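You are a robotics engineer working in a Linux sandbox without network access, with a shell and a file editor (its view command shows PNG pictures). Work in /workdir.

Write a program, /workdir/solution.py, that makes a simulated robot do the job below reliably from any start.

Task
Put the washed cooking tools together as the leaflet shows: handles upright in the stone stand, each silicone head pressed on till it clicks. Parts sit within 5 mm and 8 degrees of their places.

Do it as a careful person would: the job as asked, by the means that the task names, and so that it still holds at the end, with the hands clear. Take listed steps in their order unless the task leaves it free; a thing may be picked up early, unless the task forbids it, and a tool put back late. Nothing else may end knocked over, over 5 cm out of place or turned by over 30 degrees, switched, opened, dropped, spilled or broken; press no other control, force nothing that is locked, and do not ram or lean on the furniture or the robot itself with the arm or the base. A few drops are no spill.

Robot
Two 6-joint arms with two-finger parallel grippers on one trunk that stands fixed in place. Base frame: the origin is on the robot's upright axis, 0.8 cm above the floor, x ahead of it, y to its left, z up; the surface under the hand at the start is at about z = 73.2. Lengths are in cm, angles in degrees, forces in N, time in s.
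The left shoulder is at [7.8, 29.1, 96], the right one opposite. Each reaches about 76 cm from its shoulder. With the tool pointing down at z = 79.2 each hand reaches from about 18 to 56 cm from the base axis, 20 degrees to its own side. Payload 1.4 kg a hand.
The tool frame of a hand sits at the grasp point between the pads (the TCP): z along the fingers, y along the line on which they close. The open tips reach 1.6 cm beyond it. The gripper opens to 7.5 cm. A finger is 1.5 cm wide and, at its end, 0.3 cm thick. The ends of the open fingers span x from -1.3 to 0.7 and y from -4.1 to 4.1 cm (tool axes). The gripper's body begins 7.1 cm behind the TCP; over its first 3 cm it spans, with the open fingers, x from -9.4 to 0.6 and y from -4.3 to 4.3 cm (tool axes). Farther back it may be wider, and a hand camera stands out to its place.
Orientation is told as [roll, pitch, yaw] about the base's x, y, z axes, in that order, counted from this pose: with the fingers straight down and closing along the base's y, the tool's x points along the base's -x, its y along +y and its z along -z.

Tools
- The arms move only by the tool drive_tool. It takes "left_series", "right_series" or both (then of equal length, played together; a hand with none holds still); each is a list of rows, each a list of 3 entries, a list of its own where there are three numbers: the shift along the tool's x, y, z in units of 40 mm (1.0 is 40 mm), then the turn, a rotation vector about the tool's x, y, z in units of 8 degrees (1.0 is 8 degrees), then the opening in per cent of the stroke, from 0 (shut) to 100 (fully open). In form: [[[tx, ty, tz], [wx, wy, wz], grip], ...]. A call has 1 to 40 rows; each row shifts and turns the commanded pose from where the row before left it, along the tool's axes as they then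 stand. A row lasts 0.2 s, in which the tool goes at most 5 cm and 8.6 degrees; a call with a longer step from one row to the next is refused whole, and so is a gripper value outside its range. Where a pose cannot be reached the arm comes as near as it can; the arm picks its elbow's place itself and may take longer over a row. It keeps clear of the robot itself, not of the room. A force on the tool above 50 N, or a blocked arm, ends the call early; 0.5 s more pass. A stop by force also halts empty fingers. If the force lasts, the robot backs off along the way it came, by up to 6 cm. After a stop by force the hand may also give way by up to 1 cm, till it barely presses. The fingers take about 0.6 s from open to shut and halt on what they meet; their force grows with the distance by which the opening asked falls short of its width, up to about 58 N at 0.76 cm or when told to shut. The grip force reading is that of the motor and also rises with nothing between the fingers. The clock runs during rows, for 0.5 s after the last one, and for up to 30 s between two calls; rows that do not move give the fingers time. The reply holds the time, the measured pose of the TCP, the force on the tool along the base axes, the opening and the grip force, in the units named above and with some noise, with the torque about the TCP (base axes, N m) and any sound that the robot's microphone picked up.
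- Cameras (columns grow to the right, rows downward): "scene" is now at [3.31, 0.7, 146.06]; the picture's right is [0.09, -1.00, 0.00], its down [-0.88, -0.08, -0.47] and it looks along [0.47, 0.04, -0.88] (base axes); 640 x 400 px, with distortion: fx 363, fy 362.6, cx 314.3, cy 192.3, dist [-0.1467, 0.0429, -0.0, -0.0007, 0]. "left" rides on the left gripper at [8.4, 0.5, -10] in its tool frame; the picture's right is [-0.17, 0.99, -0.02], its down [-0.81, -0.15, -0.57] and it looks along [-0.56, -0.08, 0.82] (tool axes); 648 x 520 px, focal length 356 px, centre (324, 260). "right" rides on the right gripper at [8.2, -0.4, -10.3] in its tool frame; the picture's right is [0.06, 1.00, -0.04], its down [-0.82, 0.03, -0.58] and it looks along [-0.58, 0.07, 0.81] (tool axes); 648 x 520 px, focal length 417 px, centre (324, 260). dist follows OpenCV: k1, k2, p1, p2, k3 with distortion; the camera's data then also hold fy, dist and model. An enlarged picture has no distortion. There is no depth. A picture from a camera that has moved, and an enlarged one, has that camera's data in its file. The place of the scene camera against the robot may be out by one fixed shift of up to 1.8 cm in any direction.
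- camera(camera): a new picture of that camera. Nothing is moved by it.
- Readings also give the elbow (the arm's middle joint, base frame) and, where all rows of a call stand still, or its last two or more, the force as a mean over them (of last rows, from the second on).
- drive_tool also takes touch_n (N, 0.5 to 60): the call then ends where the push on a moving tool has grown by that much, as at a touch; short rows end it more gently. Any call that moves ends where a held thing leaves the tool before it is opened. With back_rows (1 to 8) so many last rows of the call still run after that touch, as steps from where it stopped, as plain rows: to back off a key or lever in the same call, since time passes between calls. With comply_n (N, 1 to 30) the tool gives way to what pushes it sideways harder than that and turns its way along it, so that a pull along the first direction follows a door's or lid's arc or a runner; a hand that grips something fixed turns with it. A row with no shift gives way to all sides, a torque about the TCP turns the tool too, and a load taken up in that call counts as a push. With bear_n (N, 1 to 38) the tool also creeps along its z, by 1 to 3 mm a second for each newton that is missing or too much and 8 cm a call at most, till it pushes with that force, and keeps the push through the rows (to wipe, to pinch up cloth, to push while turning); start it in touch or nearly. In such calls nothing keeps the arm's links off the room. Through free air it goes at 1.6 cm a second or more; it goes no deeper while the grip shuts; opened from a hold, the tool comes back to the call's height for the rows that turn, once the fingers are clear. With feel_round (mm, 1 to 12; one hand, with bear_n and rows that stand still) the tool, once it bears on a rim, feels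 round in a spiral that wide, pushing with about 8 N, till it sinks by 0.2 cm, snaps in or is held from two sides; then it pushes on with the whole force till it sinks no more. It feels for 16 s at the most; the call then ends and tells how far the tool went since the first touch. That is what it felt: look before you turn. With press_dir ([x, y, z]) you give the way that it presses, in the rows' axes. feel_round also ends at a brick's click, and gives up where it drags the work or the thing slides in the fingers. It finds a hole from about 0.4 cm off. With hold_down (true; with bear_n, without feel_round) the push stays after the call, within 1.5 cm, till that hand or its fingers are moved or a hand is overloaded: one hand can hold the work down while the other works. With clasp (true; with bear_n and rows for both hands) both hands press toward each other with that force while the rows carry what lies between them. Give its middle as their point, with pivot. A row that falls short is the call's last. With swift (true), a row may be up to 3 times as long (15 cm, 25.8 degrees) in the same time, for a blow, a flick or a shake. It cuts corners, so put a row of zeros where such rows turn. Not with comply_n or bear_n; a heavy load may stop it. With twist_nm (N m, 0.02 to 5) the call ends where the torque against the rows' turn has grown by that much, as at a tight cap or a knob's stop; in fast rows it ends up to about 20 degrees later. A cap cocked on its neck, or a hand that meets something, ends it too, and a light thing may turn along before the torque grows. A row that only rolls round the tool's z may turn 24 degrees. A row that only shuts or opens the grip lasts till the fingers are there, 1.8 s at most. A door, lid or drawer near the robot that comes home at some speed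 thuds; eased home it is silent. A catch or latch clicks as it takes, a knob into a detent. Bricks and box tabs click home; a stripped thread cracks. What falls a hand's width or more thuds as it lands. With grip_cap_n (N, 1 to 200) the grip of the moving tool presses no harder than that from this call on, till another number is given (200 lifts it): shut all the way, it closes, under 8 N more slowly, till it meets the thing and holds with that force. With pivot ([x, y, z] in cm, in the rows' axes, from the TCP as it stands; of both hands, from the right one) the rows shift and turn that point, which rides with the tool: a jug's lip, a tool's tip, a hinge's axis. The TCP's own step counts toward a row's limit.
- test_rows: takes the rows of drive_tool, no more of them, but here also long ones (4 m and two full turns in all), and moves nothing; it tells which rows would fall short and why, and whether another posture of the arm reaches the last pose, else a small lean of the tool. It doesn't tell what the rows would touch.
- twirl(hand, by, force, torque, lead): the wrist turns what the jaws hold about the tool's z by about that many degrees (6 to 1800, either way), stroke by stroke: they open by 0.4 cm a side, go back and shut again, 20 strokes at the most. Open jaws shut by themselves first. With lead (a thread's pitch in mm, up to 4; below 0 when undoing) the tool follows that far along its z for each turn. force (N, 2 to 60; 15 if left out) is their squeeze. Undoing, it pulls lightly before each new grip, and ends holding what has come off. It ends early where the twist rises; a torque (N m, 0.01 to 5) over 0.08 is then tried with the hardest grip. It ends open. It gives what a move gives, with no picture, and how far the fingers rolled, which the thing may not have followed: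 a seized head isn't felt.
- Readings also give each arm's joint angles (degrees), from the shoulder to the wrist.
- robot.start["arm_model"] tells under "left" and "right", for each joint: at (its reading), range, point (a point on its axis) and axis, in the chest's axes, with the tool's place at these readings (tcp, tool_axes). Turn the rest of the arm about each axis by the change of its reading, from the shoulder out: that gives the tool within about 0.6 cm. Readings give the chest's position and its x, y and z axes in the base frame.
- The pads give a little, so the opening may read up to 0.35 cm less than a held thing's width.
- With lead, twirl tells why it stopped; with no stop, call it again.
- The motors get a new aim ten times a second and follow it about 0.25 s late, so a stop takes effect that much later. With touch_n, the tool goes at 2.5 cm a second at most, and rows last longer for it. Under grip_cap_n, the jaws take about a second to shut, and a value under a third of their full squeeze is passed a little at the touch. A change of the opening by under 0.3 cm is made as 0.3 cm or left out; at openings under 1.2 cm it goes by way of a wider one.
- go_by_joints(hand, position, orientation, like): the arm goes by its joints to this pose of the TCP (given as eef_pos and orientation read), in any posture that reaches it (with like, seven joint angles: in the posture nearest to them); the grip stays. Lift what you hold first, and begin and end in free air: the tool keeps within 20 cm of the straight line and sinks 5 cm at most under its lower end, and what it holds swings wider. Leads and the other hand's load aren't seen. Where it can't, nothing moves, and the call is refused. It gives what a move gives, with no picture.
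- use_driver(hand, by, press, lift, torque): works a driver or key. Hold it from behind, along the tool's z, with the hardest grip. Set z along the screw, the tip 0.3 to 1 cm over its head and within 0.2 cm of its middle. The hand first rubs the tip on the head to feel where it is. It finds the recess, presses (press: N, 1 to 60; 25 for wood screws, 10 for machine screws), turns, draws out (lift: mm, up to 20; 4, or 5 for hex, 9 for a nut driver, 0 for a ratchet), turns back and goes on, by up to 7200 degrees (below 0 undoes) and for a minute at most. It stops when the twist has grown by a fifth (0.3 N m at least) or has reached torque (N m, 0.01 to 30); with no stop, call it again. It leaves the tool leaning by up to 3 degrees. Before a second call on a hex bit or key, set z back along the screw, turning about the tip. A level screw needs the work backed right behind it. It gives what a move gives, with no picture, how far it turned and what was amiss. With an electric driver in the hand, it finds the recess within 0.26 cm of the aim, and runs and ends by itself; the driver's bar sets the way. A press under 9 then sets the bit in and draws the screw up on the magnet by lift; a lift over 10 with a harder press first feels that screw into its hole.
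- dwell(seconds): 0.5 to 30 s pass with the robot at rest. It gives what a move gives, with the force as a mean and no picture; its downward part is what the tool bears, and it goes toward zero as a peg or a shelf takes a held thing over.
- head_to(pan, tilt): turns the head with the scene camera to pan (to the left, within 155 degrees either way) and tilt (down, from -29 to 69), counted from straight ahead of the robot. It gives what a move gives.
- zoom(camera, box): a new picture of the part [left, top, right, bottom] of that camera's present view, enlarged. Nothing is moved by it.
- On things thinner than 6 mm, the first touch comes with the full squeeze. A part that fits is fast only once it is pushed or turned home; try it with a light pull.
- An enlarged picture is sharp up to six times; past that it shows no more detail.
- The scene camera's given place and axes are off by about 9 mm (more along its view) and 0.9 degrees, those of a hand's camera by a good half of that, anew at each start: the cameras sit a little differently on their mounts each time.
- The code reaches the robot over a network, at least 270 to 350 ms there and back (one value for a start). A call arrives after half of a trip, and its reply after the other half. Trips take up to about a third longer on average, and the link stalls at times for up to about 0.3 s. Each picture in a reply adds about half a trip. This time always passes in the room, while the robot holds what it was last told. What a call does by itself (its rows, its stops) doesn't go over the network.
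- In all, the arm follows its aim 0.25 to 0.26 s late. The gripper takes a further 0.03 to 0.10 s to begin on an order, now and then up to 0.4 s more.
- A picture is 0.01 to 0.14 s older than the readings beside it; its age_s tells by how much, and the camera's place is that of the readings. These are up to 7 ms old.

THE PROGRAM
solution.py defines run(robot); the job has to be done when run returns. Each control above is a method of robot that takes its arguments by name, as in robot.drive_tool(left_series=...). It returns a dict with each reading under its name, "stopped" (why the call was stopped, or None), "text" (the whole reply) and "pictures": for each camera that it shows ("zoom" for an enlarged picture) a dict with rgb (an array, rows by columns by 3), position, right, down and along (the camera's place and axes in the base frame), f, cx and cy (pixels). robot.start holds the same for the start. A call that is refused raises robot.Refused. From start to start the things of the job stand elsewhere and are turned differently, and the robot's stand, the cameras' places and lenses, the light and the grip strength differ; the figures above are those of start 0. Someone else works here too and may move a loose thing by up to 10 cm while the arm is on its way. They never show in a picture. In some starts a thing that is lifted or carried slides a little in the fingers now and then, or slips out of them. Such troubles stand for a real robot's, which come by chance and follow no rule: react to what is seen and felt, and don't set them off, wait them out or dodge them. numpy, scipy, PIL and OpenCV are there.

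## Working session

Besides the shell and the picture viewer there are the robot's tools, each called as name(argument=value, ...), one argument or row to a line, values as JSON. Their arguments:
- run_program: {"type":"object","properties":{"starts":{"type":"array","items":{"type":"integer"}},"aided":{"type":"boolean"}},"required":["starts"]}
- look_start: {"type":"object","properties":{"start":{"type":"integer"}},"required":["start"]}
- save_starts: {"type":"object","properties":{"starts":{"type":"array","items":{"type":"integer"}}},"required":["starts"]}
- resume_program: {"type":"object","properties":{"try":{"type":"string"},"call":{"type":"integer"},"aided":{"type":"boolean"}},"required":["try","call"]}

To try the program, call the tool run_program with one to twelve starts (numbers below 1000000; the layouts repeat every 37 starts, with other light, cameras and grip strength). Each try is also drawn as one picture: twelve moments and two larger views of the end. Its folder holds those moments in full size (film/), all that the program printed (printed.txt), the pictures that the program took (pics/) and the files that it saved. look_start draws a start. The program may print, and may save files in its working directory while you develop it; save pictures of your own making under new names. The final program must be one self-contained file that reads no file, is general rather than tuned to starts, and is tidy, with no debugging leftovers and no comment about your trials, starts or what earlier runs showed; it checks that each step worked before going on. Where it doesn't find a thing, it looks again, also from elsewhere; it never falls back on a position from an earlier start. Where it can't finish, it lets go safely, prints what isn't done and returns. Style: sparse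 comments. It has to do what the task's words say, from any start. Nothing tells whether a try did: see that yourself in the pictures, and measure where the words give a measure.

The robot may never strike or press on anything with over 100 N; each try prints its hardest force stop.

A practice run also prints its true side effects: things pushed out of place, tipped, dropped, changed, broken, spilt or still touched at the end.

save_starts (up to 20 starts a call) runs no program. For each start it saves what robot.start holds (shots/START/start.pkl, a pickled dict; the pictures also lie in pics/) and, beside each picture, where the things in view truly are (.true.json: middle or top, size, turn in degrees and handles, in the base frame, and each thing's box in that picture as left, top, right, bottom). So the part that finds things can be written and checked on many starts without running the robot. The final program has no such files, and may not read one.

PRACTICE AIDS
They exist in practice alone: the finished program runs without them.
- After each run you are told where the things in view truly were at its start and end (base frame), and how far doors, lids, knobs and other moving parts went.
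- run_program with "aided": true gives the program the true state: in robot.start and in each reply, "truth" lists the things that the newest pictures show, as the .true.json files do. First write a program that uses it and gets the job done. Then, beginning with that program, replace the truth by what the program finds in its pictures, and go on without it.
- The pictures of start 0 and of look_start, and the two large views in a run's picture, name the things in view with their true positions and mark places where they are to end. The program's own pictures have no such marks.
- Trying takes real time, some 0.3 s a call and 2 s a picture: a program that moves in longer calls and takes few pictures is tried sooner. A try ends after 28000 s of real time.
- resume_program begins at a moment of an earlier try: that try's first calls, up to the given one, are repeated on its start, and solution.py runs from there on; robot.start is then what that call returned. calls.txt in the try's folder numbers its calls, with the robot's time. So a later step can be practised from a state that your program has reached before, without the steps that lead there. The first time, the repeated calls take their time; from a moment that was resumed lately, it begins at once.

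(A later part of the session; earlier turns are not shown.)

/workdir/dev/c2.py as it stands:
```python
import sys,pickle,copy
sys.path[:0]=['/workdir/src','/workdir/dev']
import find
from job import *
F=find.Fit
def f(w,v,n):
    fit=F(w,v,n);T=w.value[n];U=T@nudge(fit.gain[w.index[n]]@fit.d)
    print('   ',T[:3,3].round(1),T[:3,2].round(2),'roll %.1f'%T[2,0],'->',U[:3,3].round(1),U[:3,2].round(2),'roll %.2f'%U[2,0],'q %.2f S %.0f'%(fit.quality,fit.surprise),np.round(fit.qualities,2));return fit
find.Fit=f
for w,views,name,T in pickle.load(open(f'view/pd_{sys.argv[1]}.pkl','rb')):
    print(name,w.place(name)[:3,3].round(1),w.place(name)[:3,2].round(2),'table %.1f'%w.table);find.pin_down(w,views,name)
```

```bash
cd /workdir && cat src/shapes.py && cat src/space.py
```

```text
from kin import *

# ---- Shapes of the things and of the gripper, at nominal size ----

# Cross-sections: height, width, thickness, squareness.
NECK = [[0, 2.61, 1.61, 2.8], [1.93, 2.69, 1.6, 2.9]]
PROFILES = {
    "handle": [[0, 1.35, .79, 4], [.25, 1.9, 1.19, 4], [16, 1.92, 1.21, 4], [16.01, 1.39, .53, 8],
               [18.52, 1.38, .52, 8], [18.78, 1, .23, 8]],
    "pink": NECK + [[2.55, 3, 1.54, 3.1], [3.4, 4.29, 1.36, 2.85], [4.37, 5.41, 1.03, 2.75], [5.62, 5.76, .78, 2.8],
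                    [7, 5.82, .58, 2.8], [8.39, 5.44, .44, 2.6], [9.11, 4.7, .37, 2.4], [9.57, 3.35, .25, 2.2],
                    [9.74, 2.02, .18, 2.4]],
    "green": NECK + [[2.61, 2.89, 1.59, 2.9], [3.42, 3.89, 1.39, 2.6], [4.23, 4.95, .86, 2.8], [5.01, 5.28, .69, 2.9],
                     [7.01, 5.62, .42, 4.5], [9.59, 5.82, .32, 3.2], [9.75, 5.3, .12, 4.8]],
    "yellow": NECK + [[2.79, 2.92, 1.5, 3.1], [3.93, 3.26, 1.17, 3], [5.96, 3.34, .77, 2.9], [8.58, 3.32, .49, 2.9],
                      [9.29, 2.84, .31, 3], [9.69, 1.49, .14, 2.9]],
    "blue": NECK + [[2.32, 2.8, 1.55, 3], [3.08, 3.98, 1.49, 2.8], [3.71, 4.16, 1.45, 2.8], [4.44, 4.18, 1.35, 3],
                    [4.59, 3.85, 1.16, 6.6], [8.42, 3.78, 1.08, 6.8], [8.62, 3.72, .89, 6.4]]}
HEADS = ("pink", "green", "yellow", "blue")
HANDLES = tuple(f"handle {n}" for n in range(1, 5))
PARTS = HANDLES + HEADS
TENON, HOLE_DEPTH, PITCH, STAND_HEIGHT, BOARD_HEIGHT = 2.78, 3.4, 7.2, 4.2, 1.2
SQUARE = np.array([[-1, -1, 0], [1, -1, 0], [1, 1, 0], [-1, 1, 0]], float)
CUBE = np.array(list(itertools.product((-1.0, 1.0), repeat=3)))
# A finger's sections: z, front x, back x, inner y, outer y at the front and at the back.
FINGER = np.array([[1.33, .59, -.28, 0, .16, .16], [1.24, .69, -.47, -.03, .21, .2], [0, .78, -1.65, 0, .38, .43],
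                   [-1.5, .76, -2.72, .01, .66, .69], [-3, .78, -3.86, .06, 1.27, 1.29],
                   [-4.5, .78, -5.41, .19, 1.91, 1.49]])


def beads(first, last, radius, count):
    return np.column_stack([np.linspace(first, last, count), np.full(count, radius)])


def carry(T, spheres):
    centres = apply(T, spheres[:, :3])
    return np.concatenate([centres, np.broadcast_to(spheres[:, 3:], centres.shape[:-1] + (1,))], -1)


FINGER_SPHERES = np.vstack([beads((back, r, z), (0.78 - r, r, z), r, count) for z, r, back, count in [
    (1.36, .2, -.2, 3), (1, .2, -.4, 3), (.55, .24, -.9, 4), (-.2, .28, -1.5, 4), (-1, .35, -2, 4), (-2, .5, -2.6, 4),
    (-3.1, .7, -3.3, 4), (-4.5, .95, -4.7, 4), (-6.2, 1.3, -8.1, 5)]])
BODY_SPHERES = np.vstack([beads((x, -3, -8.7), (x, 3, -8.7), 1.9, 4) for x in (-0.9, -4.4, -7.9)]
                         + [beads((-4.4, 0, -11.5), (-4.4, 0, -17), 3.3, 3)])


def gripper_spheres(opening, lens):
    """Fingers, body, and last the five of the camera on its stalk."""
    finger = FINGER_SPHERES + [0, opening / 2, 0, 0]
    stalk = beads((1.5, 0, -12), lens + [-1, 0, -2], 1.1, 4)
    return np.vstack([finger, finger * [1, -1, 1, 1], BODY_SPHERES, stalk, np.r_[lens + [0.6, 0, -0.9], 1.9]])


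class Shape:
    """Convex pieces for the silhouette, and boxes (middle, half size) for keeping clear."""

    def __init__(self, colour, vertices, pieces=None, boxes=(), scaled=True):
        self.colour, self.vertices, self.scaled = colour, np.array(vertices, float), scaled
        self.pieces = pieces or [np.arange(len(vertices))]
        self.boxes = np.array(boxes, float).reshape(-1, 2, 3)
        self.grain = max(0.22, norm(self.vertices).max() / 50)

    def contour(self, view, T):
        """Points of the shape that lie on its outline in a view, and the outline's normals there."""
        seen = apply(T, self.vertices)
        pixels = view.project(seen)
        mask = np.zeros(view.size[::-1], np.uint8)
        hulls = [piece[cv2.convexHull(np.float32(pixels[piece]), returnPoints=False).ravel()]
                 for piece in self.pieces if seen[piece, 2].min() > 2.0]
        if not hulls:
            return np.zeros((0, 3)), np.zeros((0, 2))
        for hull in hulls:
            cv2.fillConvexPoly(mask, np.int32(np.clip(pixels[hull], -2e4, 2e4) * 16), 1, shift=4)
        a, b = np.concatenate(hulls), np.concatenate([np.append(hull[1:], hull[0]) for hull in hulls])
        length = norm(pixels[b] - pixels[a]) + 1e-9
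        run = np.cumsum(length)
        at = np.arange(0.0, run[-1], max(1.5, run[-1] / 2500))
        e = np.searchsorted(run, at)
        a, b, w = a[e], b[e], ((run[e] - at) / length[e])[:, None]
        normals = (pixels[b] - pixels[a])[:, ::-1] * [1, -1] / length[e, None]
        points = self.vertices[a] * w + self.vertices[b] * (1 - w)
        probe = view.project(apply(T, points)) + 1.8 * normals
        keep = np.flatnonzero(view.shows(probe))
        keep = keep[mask[tuple(np.round(probe[keep]).astype(int).T[::-1])] == 0]
        return points[keep], normals[keep]


def ring(z, width, thickness, squareness):
    circle = np.round([np.cos(np.arange(24) * np.pi / 12), np.sin(np.arange(24) * np.pi / 12)], 9).T
    return np.insert(np.sign(circle) * abs(circle) ** (2 / squareness) * [width / 2, thickness / 2], 2, z, axis=1)


class Part(Shape):
    """A handle or head: z runs from the butt or socket to the tip, x across the width, from its middle."""

    def __init__(self, colour):
        self.profile = np.array(PROFILES[colour], float)
        self.length = self.profile[-1, 0]
        self.profile[:, 0] -= self.length / 2
        rings = [ring(*section) for section in self.profile]
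        heights = np.arange(-self.length / 2, self.length / 2, 0.3)
        self.skin = np.vstack([ring(z, *section) for z, section in zip(heights, self.section(heights).T)])
        cuts = np.array([0, 16.02, self.length] if colour == "handle" else [0, 2.4, 3.4, 5, self.length])
        boxes = []
        for low, high in zip(cuts - self.length / 2, cuts[1:] - self.length / 2):
            width, thickness = self.section(np.linspace(low, high, 12)).max(1)[:2]
            boxes.append([[0, 0, (low + high) / 2], [width / 2, thickness / 2, (high - low) / 2]])
        pieces = [np.arange(24 * i, 24 * i + 48) for i in range(len(rings) - 1)]
        super().__init__(colour, np.vstack(rings), pieces, boxes)
        heights = np.linspace(0.7 - self.length / 2, self.length / 2 - 0.4, int(self.length / 1.25))
        self.spheres = np.vstack([beads((t / 2 - w / 2, 0, z), (w / 2 - t / 2, 0, z), max(t / 2, 0.35), 2 + int(w / 3))
                                  for z, (w, t, _) in zip(heights, self.section(heights).T)])

    def section(self, z):
        return np.array([np.interp(z, self.profile[:, 0], column) for column in self.profile.T[1:]])


class Stand(Shape):
    """The stone stand, from the middle of its top; the dark of its holes counts as outline."""

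    def __init__(self):
        half = np.array([15, 4, STAND_HEIGHT / 2])
        rounding = 0.3 * unit((CUBE[1:] + 1) / 2)
        corners = [corner * (half - 0.3 + rounding) - half * UP for corner in CUBE]
        super().__init__("grey", np.vstack(corners), boxes=[[-half * UP, half]])
        self.holes = np.outer(np.arange(4) - 1.5, AHEAD) * PITCH

    def contour(self, view, T):
        found = [[rows[::len(rows) // 200 + 1] for rows in super().contour(view, T)]]
        for hole in self.holes:
            rims = [hole + SQUARE * [1.157, 0.806, 0], hole + SQUARE * [0.977, 0.626, 0] - 0.29 * UP]
            drawn = [np.float32(view.project(apply(T, rim))) for rim in rims]
            for rim, own, other in zip(rims, drawn, drawn[::-1]):
                points = np.vstack([rim * w + np.roll(rim, 1, 0) * (1 - w) for w in np.linspace(0.25, 0.75, 9)])
                normals = unit((own - np.roll(own, 1, 0))[:, ::-1] * [1, -1])
                normals = np.tile(normals * np.sign(dot(normals, own.mean(0) - own))[:, None], (9, 1))
                pixels = view.project(apply(T, points))
                keep = view.shows(pixels) & [cv2.pointPolygonTest(other, tuple(p), False) >= 0 for p in pixels]
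                found.append((points[keep], normals[keep]))
        return tuple(np.vstack(column) for column in zip(*found))


class Fingers(Shape):
    def __init__(self, opening):
        rings = [[(front, side * (opening / 2 + inner), z), (back, side * (opening / 2 + inner), z),
                  (back, side * (opening / 2 + rear), z), (front, side * (opening / 2 + fore), z)]
                 for side in (-1, 1) for z, front, back, inner, fore, rear in FINGER]
        pieces = [np.arange(4 * i, 4 * i + 8) for i in range(len(rings) - 1) if i != len(FINGER) - 1]
        super().__init__(None, np.vstack(rings), pieces, scaled=False)

    def contour(self, view, T):
        points, normals = super().contour(view, T)
        return points[points[:, 2] > -4.3], normals[points[:, 2] > -4.3]


SHEET = np.array([[-21, 6.8, 13.2], [21, 6.8, 13.2], [21, -6.8, -13.2], [-21, -6.8, -13.2]])
SHAPES = {name: Part(name.split()[0]) for name in HEADS + HANDLES}
SHAPES["stand"] = Stand()
SHAPES["leaflet"] = Shape("grey", SHEET, scaled=False, boxes=[
    [[0, 2.9 + 1.36 * n, 5.3 * (n - 2)], [21.3, 9.7 - 1.36 * n, 2.65]] for n in range(5)])
SHAPES["board"] = Shape(None, (CUBE - UP) * [9, 9, BOARD_HEIGHT / 2], boxes=[
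    [-UP * BOARD_HEIGHT / 2, [9, 9, BOARD_HEIGHT / 2]]] + [[4.5 * at + 0.8 * UP, [0.6, 0.6, 0.8]] for at in SQUARE])
from world import *

# ---- Keeping clear ----

TABLE_GUESS = 73.7
MARGIN = 3.0
SWING = np.array([0.9, 0.9, 0.8, 0.55, 0.5, 0.3])
RANDOM = np.random.default_rng(0)


class Trouble(Exception):
    pass


def box_distances(spheres, boxes):
    """Distance from each box to each sphere."""
    back, halves = np.float32(inv(boxes[0])), np.float32(boxes[1])
    centres = np.float32(spheres[..., :3]).reshape(-1, 3).T
    x, y, z = (abs(back[:, i, :3] @ centres + back[:, i, 3:]) - halves[:, i:i + 1] for i in range(3))
    gaps = np.sqrt(x.clip(0) ** 2 + y.clip(0) ** 2 + z.clip(0) ** 2) + np.maximum(np.maximum(x, y), z).clip(None, 0)
    return gaps.reshape(len(halves), *spheres.shape[:-1]) - spheres[..., 3]


def box_gaps(spheres, boxes):
    return box_distances(spheres, boxes).min(0, initial=99)


def sphere_gap(a, b):
    p, q = a[..., :3], b[..., :3]
    squares = dot(p, p)[..., :, None] + dot(q, q)[..., None, :] - 2 * p @ np.swapaxes(q, -1, -2)
    return (np.sqrt(squares.clip(0)) - a[..., :, None, 3] - b[..., None, :, 3]).min((-1, -2))


def slab(low, high):
    return shift([(np.add(low, high)) / 2]), np.array([np.subtract(high, low) / 2])


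def joined(*boxes):
    return tuple(np.concatenate(column) for column in zip(*boxes))


def surroundings(world, ignore=(), floor=0.0):
    """Boxes of the table (raised by floor), the edges of the work area, the robot's body and all that lies about."""
    table, middle = (world.table, world.value["stand"][1, 3]) if "stand" in world.holder else (TABLE_GUESS, 0.0)
    return joined(slab((0, -150, 0), (200, 150, table + floor)),
                  slab((-40, -200, 0), (200, min(middle - 68, -55), 200)), slab((-40, -90, 0), (-19, 90, 200)),
                  slab((-40, -90, 0), (4, -48, 200)), slab((-40, 48, 0), (4, 90, 200)),
                  slab((-40, -7, 0), (9, 7, 170)), slab((-40, -50, 0), (15.5, 50, 89)),
                  world.boxes(name for name in world.lying() if name not in ignore))


def laden(world, hand):
    name = world.held(hand)
    load = [carry(world.value[name], SHAPES[name].spheres * world.scale)] if name else []
    return np.vstack(load + [world.gripper(hand)])


class Space:
    """Clearance of one arm from some boxes, from itself and, if asked, from the other arm as it stands."""

    def __init__(self, world, hand, boxes, on_tool=None, alone=False):
        self.world, self.hand, self.boxes, other = world, hand, boxes, OTHER[hand]
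        self.on_tool = laden(world, hand) if on_tool is None else on_tool
        self.other = None if alone else world.spheres(other, world.joints[other], laden(world, other))

    def gaps(self, q):
        """One gap for each obstacle, along the first axis."""
        spheres = self.world.spheres(self.hand, q, self.on_tool)
        gaps = [*box_distances(spheres[..., 2:, :], self.boxes).min(-1),
                sphere_gap(spheres[..., :10, :], spheres[..., len(LINK_RADII):, :])]
        return np.array(gaps if self.other is None else gaps + [sphere_gap(spheres, self.other)])

    def gap(self, q):
        return self.gaps(q).min(0)

    def path(self, goal):
        """Corners of a free way in joint space; it comes near an obstacle only where one of its ends does."""
        ends = np.array([self.world.joints[self.hand], goal])
        tight = self.gaps(ends)
        tight = tight - 0.2 * abs(tight).clip(0.1, 3)

        def passes(a, b, slope, margin):
            line = np.linspace(a, b, int(norm((b - a) * SWING) / 1.2) + 2)
            for q in (line[len(line) // 8::len(line) // 4 + 1], line):
                away = (norm((q[:, None] - ends) * SWING) - 4).clip(0)
                if (self.gaps(q) < (tight[:, None] + slope * away).min(-1).clip(None, margin)).any():
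                    return False
            return True

        lifts = [ik(self.hand, shift(np.outer(np.arange(3, 19, 3), UP)) @ T) for T in fk(self.hand, ends)]
        for slope, margin in ((0.3, MARGIN), (0.12, MARGIN), (0.03, MARGIN), (0.03, MARGIN / 3)):
            test = functools.partial(passes, slope=slope, margin=margin)
            corners = list(ends) if test(*ends) else connect(ends, lifts, test)
            if corners:
                return corners
        raise Trouble(f"no free way for the {self.hand} arm")


def connect(ends, lifts, passes):
    """Grows a tree from each end, first straight up and then at random, until the two meet."""
    low = np.maximum(ends.min(0) - [30, 35, 35, 70, 70, 70], LIMITS[:, 0] + 9)
    high = np.minimum(ends.max(0) + [30, 25, 25, 70, 70, 70], LIMITS[:, 1] - 9)
    trees = [[[end]] for end in ends]
    for tree, lift in zip(trees, lifts):
        for q in lift:
            if leeway(q) > 3 and passes(tree[-1][-1], q):
                tree.append(tree[-1] + [q])

    def nearest(tree, q):
        return tree[norm((np.array([branch[-1] for branch in tree]) - q) * SWING).argmin()]

    for n in range(700):
        q = RANDOM.uniform(low, high)
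        branch = nearest(trees[n % 2], q)
        q = branch[-1] + (q - branch[-1]) * min(1, RANDOM.uniform(4, 25) / norm((q - branch[-1]) * SWING))
        if passes(branch[-1], q):
            trees[n % 2].append(branch + [q])
            rest = nearest(trees[1 - n % 2], q)
            if passes(q, rest[-1]):
                return shortened((branch + [q] + rest[::-1])[::1 - 2 * (n % 2)], passes)
    return None


def shortened(corners, passes):
    for _ in range(3):
        fine = [q for a, b in zip(corners, corners[1:]) for q in np.linspace(a, b, 4)[1:]]
        corners = corners[:1]
        while fine:
            n = next((n for n in range(len(fine) - 1, 0, -1) if passes(corners[-1], fine[n])), 0)
            corners, fine = corners + [fine[n]], fine[n + 1:]
        corners.reverse()
    return corners[::-1]


def way_out(world, hand):
    """The end of a short straight move that gets a hand clear, unless it is clear already."""
    T, space = world.place(hand), Space(world, hand, surroundings(world))
    best = space.gap(world.joints[hand]), None
    if best[0] < 2:
        for way in unit([UP, -T[:3, 2], UP - T[:3, 2]]):
            poses = shift(np.outer(np.linspace(0.5, 6, 12), way)) @ T
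            joints = world.reach(hand, poses)
            gaps = space.gap(joints)
            if leeway(joints).min() > 1 and (gaps.mean() + 3 * gaps.min()) / 4 > best[0]:
                best = (gaps.mean() + 3 * gaps.min()) / 4, poses[-1]
    return best[1]


def viewpoint(world, hand, targets, nearest, cost, floor=7.0, shun=None):
    """Joint angles from which the hand's camera sees the targets; cost(joints, lines of sight) chooses among them."""
    n, middle, other = 8000, targets.mean(0), OTHER[hand]
    azimuth, slope = RANDOM.uniform(0, 360, n), RANDOM.uniform(5, 85, n)
    R = turn(UP, azimuth) @ turn(LEFT, 90 + slope) @ turn(UP, RANDOM.uniform(0, 360, n))
    lenses = pose(R @ turn(AHEAD, -17), middle - R[..., 2] * RANDOM.uniform(nearest, 50, (n, 1)))
    q = world.reach(hand, lenses @ inv(world.value[hand, "eye"]))
    usable = leeway(q) > 10
    q, lenses = q[usable], lenses[usable]
    space = Space(world, hand, surroundings(world, floor=floor))
    spheres = world.spheres(other, world.joints[other], world.gripper(other)) if shun is None else shun
    boxes = world.boxes(name for name in world.lying()
                        if name != "board" and box_gaps(np.append(middle, 0)[None], world.boxes([name]))[0] > 1)
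    found = []
    for rank, i in enumerate(np.argsort(cost(q, middle - lenses[:, :3, 3]))):
        if space.gap(q[i]) > 3 and sphere_gap(world.spheres(hand, q[i], space.on_tool), spheres) > 6:
            found.append((hidden(lenses[i, :3, 3], targets, spheres, boxes).mean() + rank / len(q) / 2, i))
            if len(found) >= 60 or min(found)[0] <= rank / len(q) / 2:
                break
    return q[min(found)[1]] if found else None
```

```bash
cd /workdir && OMP_NUM_THREADS=1 python dev/c2.py 027_start85 | tail -40
```

```text
    [ 52.2 -40.6  75.5] [ 0.3  -0.95  0.  ] roll 0.5 -> [ 52.5 -41.1  75.4] [ 0.31 -0.94 -0.12] roll 0.00 q 0.99 S 14 [0.99 0.97 0.99 0.99]
    [ 52.2 -40.6  75.5] [-0.3   0.95 -0.  ] roll -0.0 -> [ 52.4 -40.7  75.2] [-0.27  0.96  0.12] roll -0.04 q 0.69 S 15 [0.9  0.83 0.56 0.61]
    [ 52.2 -40.6  75.5] [-0.3   0.95 -0.  ] roll 0.5 -> [ 52.5 -40.7  75.1] [-0.28  0.95  0.12] roll -0.03 q 0.65 S 17 [0.83 0.82 0.53 0.57]
    [ 52.2 -40.6  75.5] [-0.3   0.95 -0.  ] roll 0.9 -> [ 52.2 -41.   74.3] [-0.33  0.94  0.07] roll 0.77 q 0.51 S 17 [0.62 0.62 0.39 0.44]
    [ 52.2 -40.6  75.5] [-0.3   0.95 -0.  ] roll 1.0 -> [ 53.4 -41.2  73.6] [-0.19  0.97  0.14] roll 0.99 q 0.47 S 43 [0.61 0.54 0.36 0.44]
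    [ 52.2 -40.6  75.5] [-0.3   0.95 -0.  ] roll 0.9 -> [ 52.7 -40.8  74.8] [-0.3   0.93  0.21] roll 0.73 q 0.54 S 20 [0.74 0.59 0.43 0.5 ]
    [ 52.2 -40.6  75.5] [-0.3   0.95 -0.  ] roll 0.5 -> [ 52.4 -40.7  75.3] [-0.24  0.97  0.09] roll 0.09 q 0.72 S 39 [0.85 0.82 0.64 0.67]
    [ 52.5 -41.1  75.4] [ 0.3  -0.94 -0.12] roll 0.0 -> [ 52.5 -41.2  75.4] [ 0.31 -0.94 -0.12] roll 0.01 q 0.98 S 5 [0.99 0.99 0.98 0.96]
blue [ 46.2 -43.6  75.6] [ 0.02 -0.99 -0.13] table 73.7
    [ 46.2 -43.6  75.6] [ 0.02 -1.    0.  ] roll 0.0 -> [ 46.3 -44.1  75.4] [ 0.03 -0.99 -0.13] roll 0.06 q 0.99 S 16 [0.99 0.98 0.99 0.99]
    [ 46.2 -43.6  75.6] [ 0.02 -1.    0.  ] roll 0.5 -> [ 46.3 -44.1  75.4] [ 0.03 -0.99 -0.13] roll 0.06 q 0.99 S 21 [0.99 0.99 1.   0.98]
    [ 46.2 -43.6  75.6] [ 0.02 -1.    0.  ] roll 0.9 -> [ 45.9 -44.1  76. ] [-0.04 -1.   -0.02] roll 0.82 q 0.55 S 8 [0.62 0.6  0.61 0.35]
    [ 46.2 -43.6  75.6] [ 0.02 -1.    0.  ] roll 1.0 -> [ 47.4 -43.8  74.3] [ 0.03 -1.   -0.08] roll 1.00 q 0.46 S 13 [0.59 0.42 0.43 0.43]
    [ 46.2 -43.6  75.6] [ 0.02 -1.    0.  ] roll 0.9 -> [ 45.9 -44.   73.9] [ 0.01 -1.   -0.  ] roll 0.81 q 0.45 S 11 [0.42 0.52 0.57 0.26]
    [ 46.2 -43.6  75.6] [ 0.02 -1.    0.  ] roll 0.5 -> [ 46.3 -44.1  75.4] [ 0.03 -0.99 -0.13] roll -0.05 q 0.98 S 25 [0.98 0.98 0.99 0.98]
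    [ 46.2 -43.6  75.6] [-0.02  1.   -0.  ] roll -0.0 -> [ 46.4 -43.9  75.3] [0.13 0.98 0.15] roll 0.01 q 0.59 S 12 [0.68 0.59 0.54 0.56]
    [ 46.2 -43.6  75.6] [-0.02  1.   -0.  ] roll 0.5 -> [ 46.3 -44.1  74.8] [0.11 0.99 0.1 ] roll 0.31 q 0.61 S 11 [0.68 0.69 0.54 0.53]
    [ 46.2 -43.6  75.6] [-0.02  1.   -0.  ] roll 0.9 -> [ 45.9 -44.1  74.4] [0.1  0.99 0.04] roll 0.83 q 0.49 S 13 [0.45 0.51 0.55 0.47]
    [ 46.2 -43.6  75.6] [-0.02  1.   -0.  ] roll 1.0 -> [ 46.  -43.8  75.2] [0.1  0.97 0.21] roll 0.97 q 0.44 S 17 [0.5  0.53 0.55 0.18]
    [ 46.2 -43.6  75.6] [-0.02  1.   -0.  ] roll 0.9 -> [ 46.  -43.8  75.8] [0.12 0.99 0.05] roll 0.79 q 0.43 S 10 [0.4  0.35 0.68 0.31]
    [ 46.2 -43.6  75.6] [-0.02  1.   -0.  ] roll 0.5 -> [ 46.5 -44.1  74.9] [-0.06  1.    0.05] roll 0.35 q 0.53 S 15 [0.65 0.51 0.42 0.52]
    [ 46.3 -44.1  75.4] [ 0.03 -0.99 -0.13] roll 0.1 -> [ 46.4 -44.2  75.4] [ 0.03 -0.99 -0.13] roll 0.06 q 0.99 S 14 [1.   0.98 1.   0.99]
handle 4 [47.2 -5.  75.7] [-0.69 -0.73  0.03] table 73.9
    [47.2 -5.  75.7] [-0.69 -0.73  0.  ] roll 0.0 -> [47.8 -5.  74.5] [-0.67 -0.74 -0.01] roll -0.14 q 0.80 S 35 [0.79 0.64 0.92 0.97 0.59]
    [47.2 -5.  75.7] [-0.69 -0.73  0.  ] roll 1.0 -> [47.7 -5.  74.9] [-0.69 -0.72  0.05] roll 1.00 q 0.70 S 28 [0.87 0.92 0.58 0.5  0.76]
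    [47.2 -5.  75.7] [ 0.69  0.73 -0.  ] roll -0.0 -> [47.8 -4.9 74.6] [0.67 0.74 0.01] roll 0.00 q 0.78 S 11 [0.77 0.83 0.79 0.77 0.77]
    [47.2 -5.  75.7] [ 0.69  0.73 -0.  ] roll 1.0 -> [47.7 -4.8 75.2] [0.67 0.74 0.01] roll 0.99 q 0.63 S 37 [0.71 0.9  0.62 0.4  0.67]
    [47.8 -4.9 74.6] [0.67 0.74 0.01] roll 0.0 -> [47.8 -4.9 74.5] [0.67 0.74 0.01] roll 0.01 q 0.68 S 7 [0.79 0.85 0.6  0.76 0.52]
handle 4 [47.3 -4.9 75.6] [-0.68 -0.73  0.02] table 73.9
    [47.3 -4.9 75.6] [-0.68 -0.73  0.  ] roll 0.0 -> [47.8 -5.  74.6] [-0.67 -0.74 -0.03] roll -0.20 q 0.79 S 59 [0.73 0.67 0.97 0.54 0.96]
    [47.3 -4.9 75.6] [-0.68 -0.73  0.  ] roll 1.0 -> [47.8 -5.  74.7] [-0.68 -0.74  0.  ] roll 1.00 q 0.77 S 42 [0.89 0.94 0.61 0.92 0.59]
    [47.3 -4.9 75.6] [ 0.68  0.73 -0.  ] roll -0.0 -> [47.8 -4.9 74.6] [0.67 0.74 0.02] roll -0.03 q 0.77 S 19 [0.78 0.84 0.79 0.77 0.71]
    [47.3 -4.9 75.6] [ 0.68  0.73 -0.  ] roll 1.0 -> [47.9 -5.  74.7] [0.68 0.74 0.  ] roll 1.00 q 0.63 S 31 [0.74 0.87 0.44 0.75 0.49]
    [47.8 -4.9 74.6] [0.67 0.74 0.02] roll -0.0 -> [47.9 -4.9 74.3] [0.66 0.75 0.05] roll -0.04 q 0.78 S 13 [0.77 0.83 0.79 0.84 0.72]
handle 4 [47.3 -4.9 75.7] [-0.69 -0.72  0.03] table 73.9
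    [47.3 -4.9 75.7] [-0.69 -0.72  0.  ] roll 0.0 -> [47.8 -4.9 74.5] [-0.67 -0.74 -0.01] roll -0.02 q 0.94 S 13 [0.91 0.87 0.93 0.97 0.98]
    [47.3 -4.9 75.7] [-0.69 -0.72  0.  ] roll 1.0 -> [48.  -5.1 74.4] [-0.67 -0.75 -0.01] roll 1.00 q 0.71 S 26 [0.87 0.88 0.47 0.92 0.52]
    [47.3 -4.9 75.7] [ 0.69  0.72 -0.  ] roll -0.0 -> [47.7 -4.9 74.7] [0.67 0.74 0.02] roll 0.01 q 0.79 S 10 [0.79 0.85 0.76 0.83 0.74]
    [47.3 -4.9 75.7] [ 0.69  0.72 -0.  ] roll 1.0 -> [47.8 -4.9 74.9] [0.67 0.74 0.01] roll 1.00 q 0.67 S 20 [0.71 0.88 0.64 0.74 0.51]
    [47.8 -4.9 74.5] [-0.67 -0.74 -0.01] roll -0.0 -> [47.9 -4.9 74.4] [-0.67 -0.74 -0.01] roll -0.02 q 0.94 S 9 [0.92 0.89 0.95 0.98 0.94]
```

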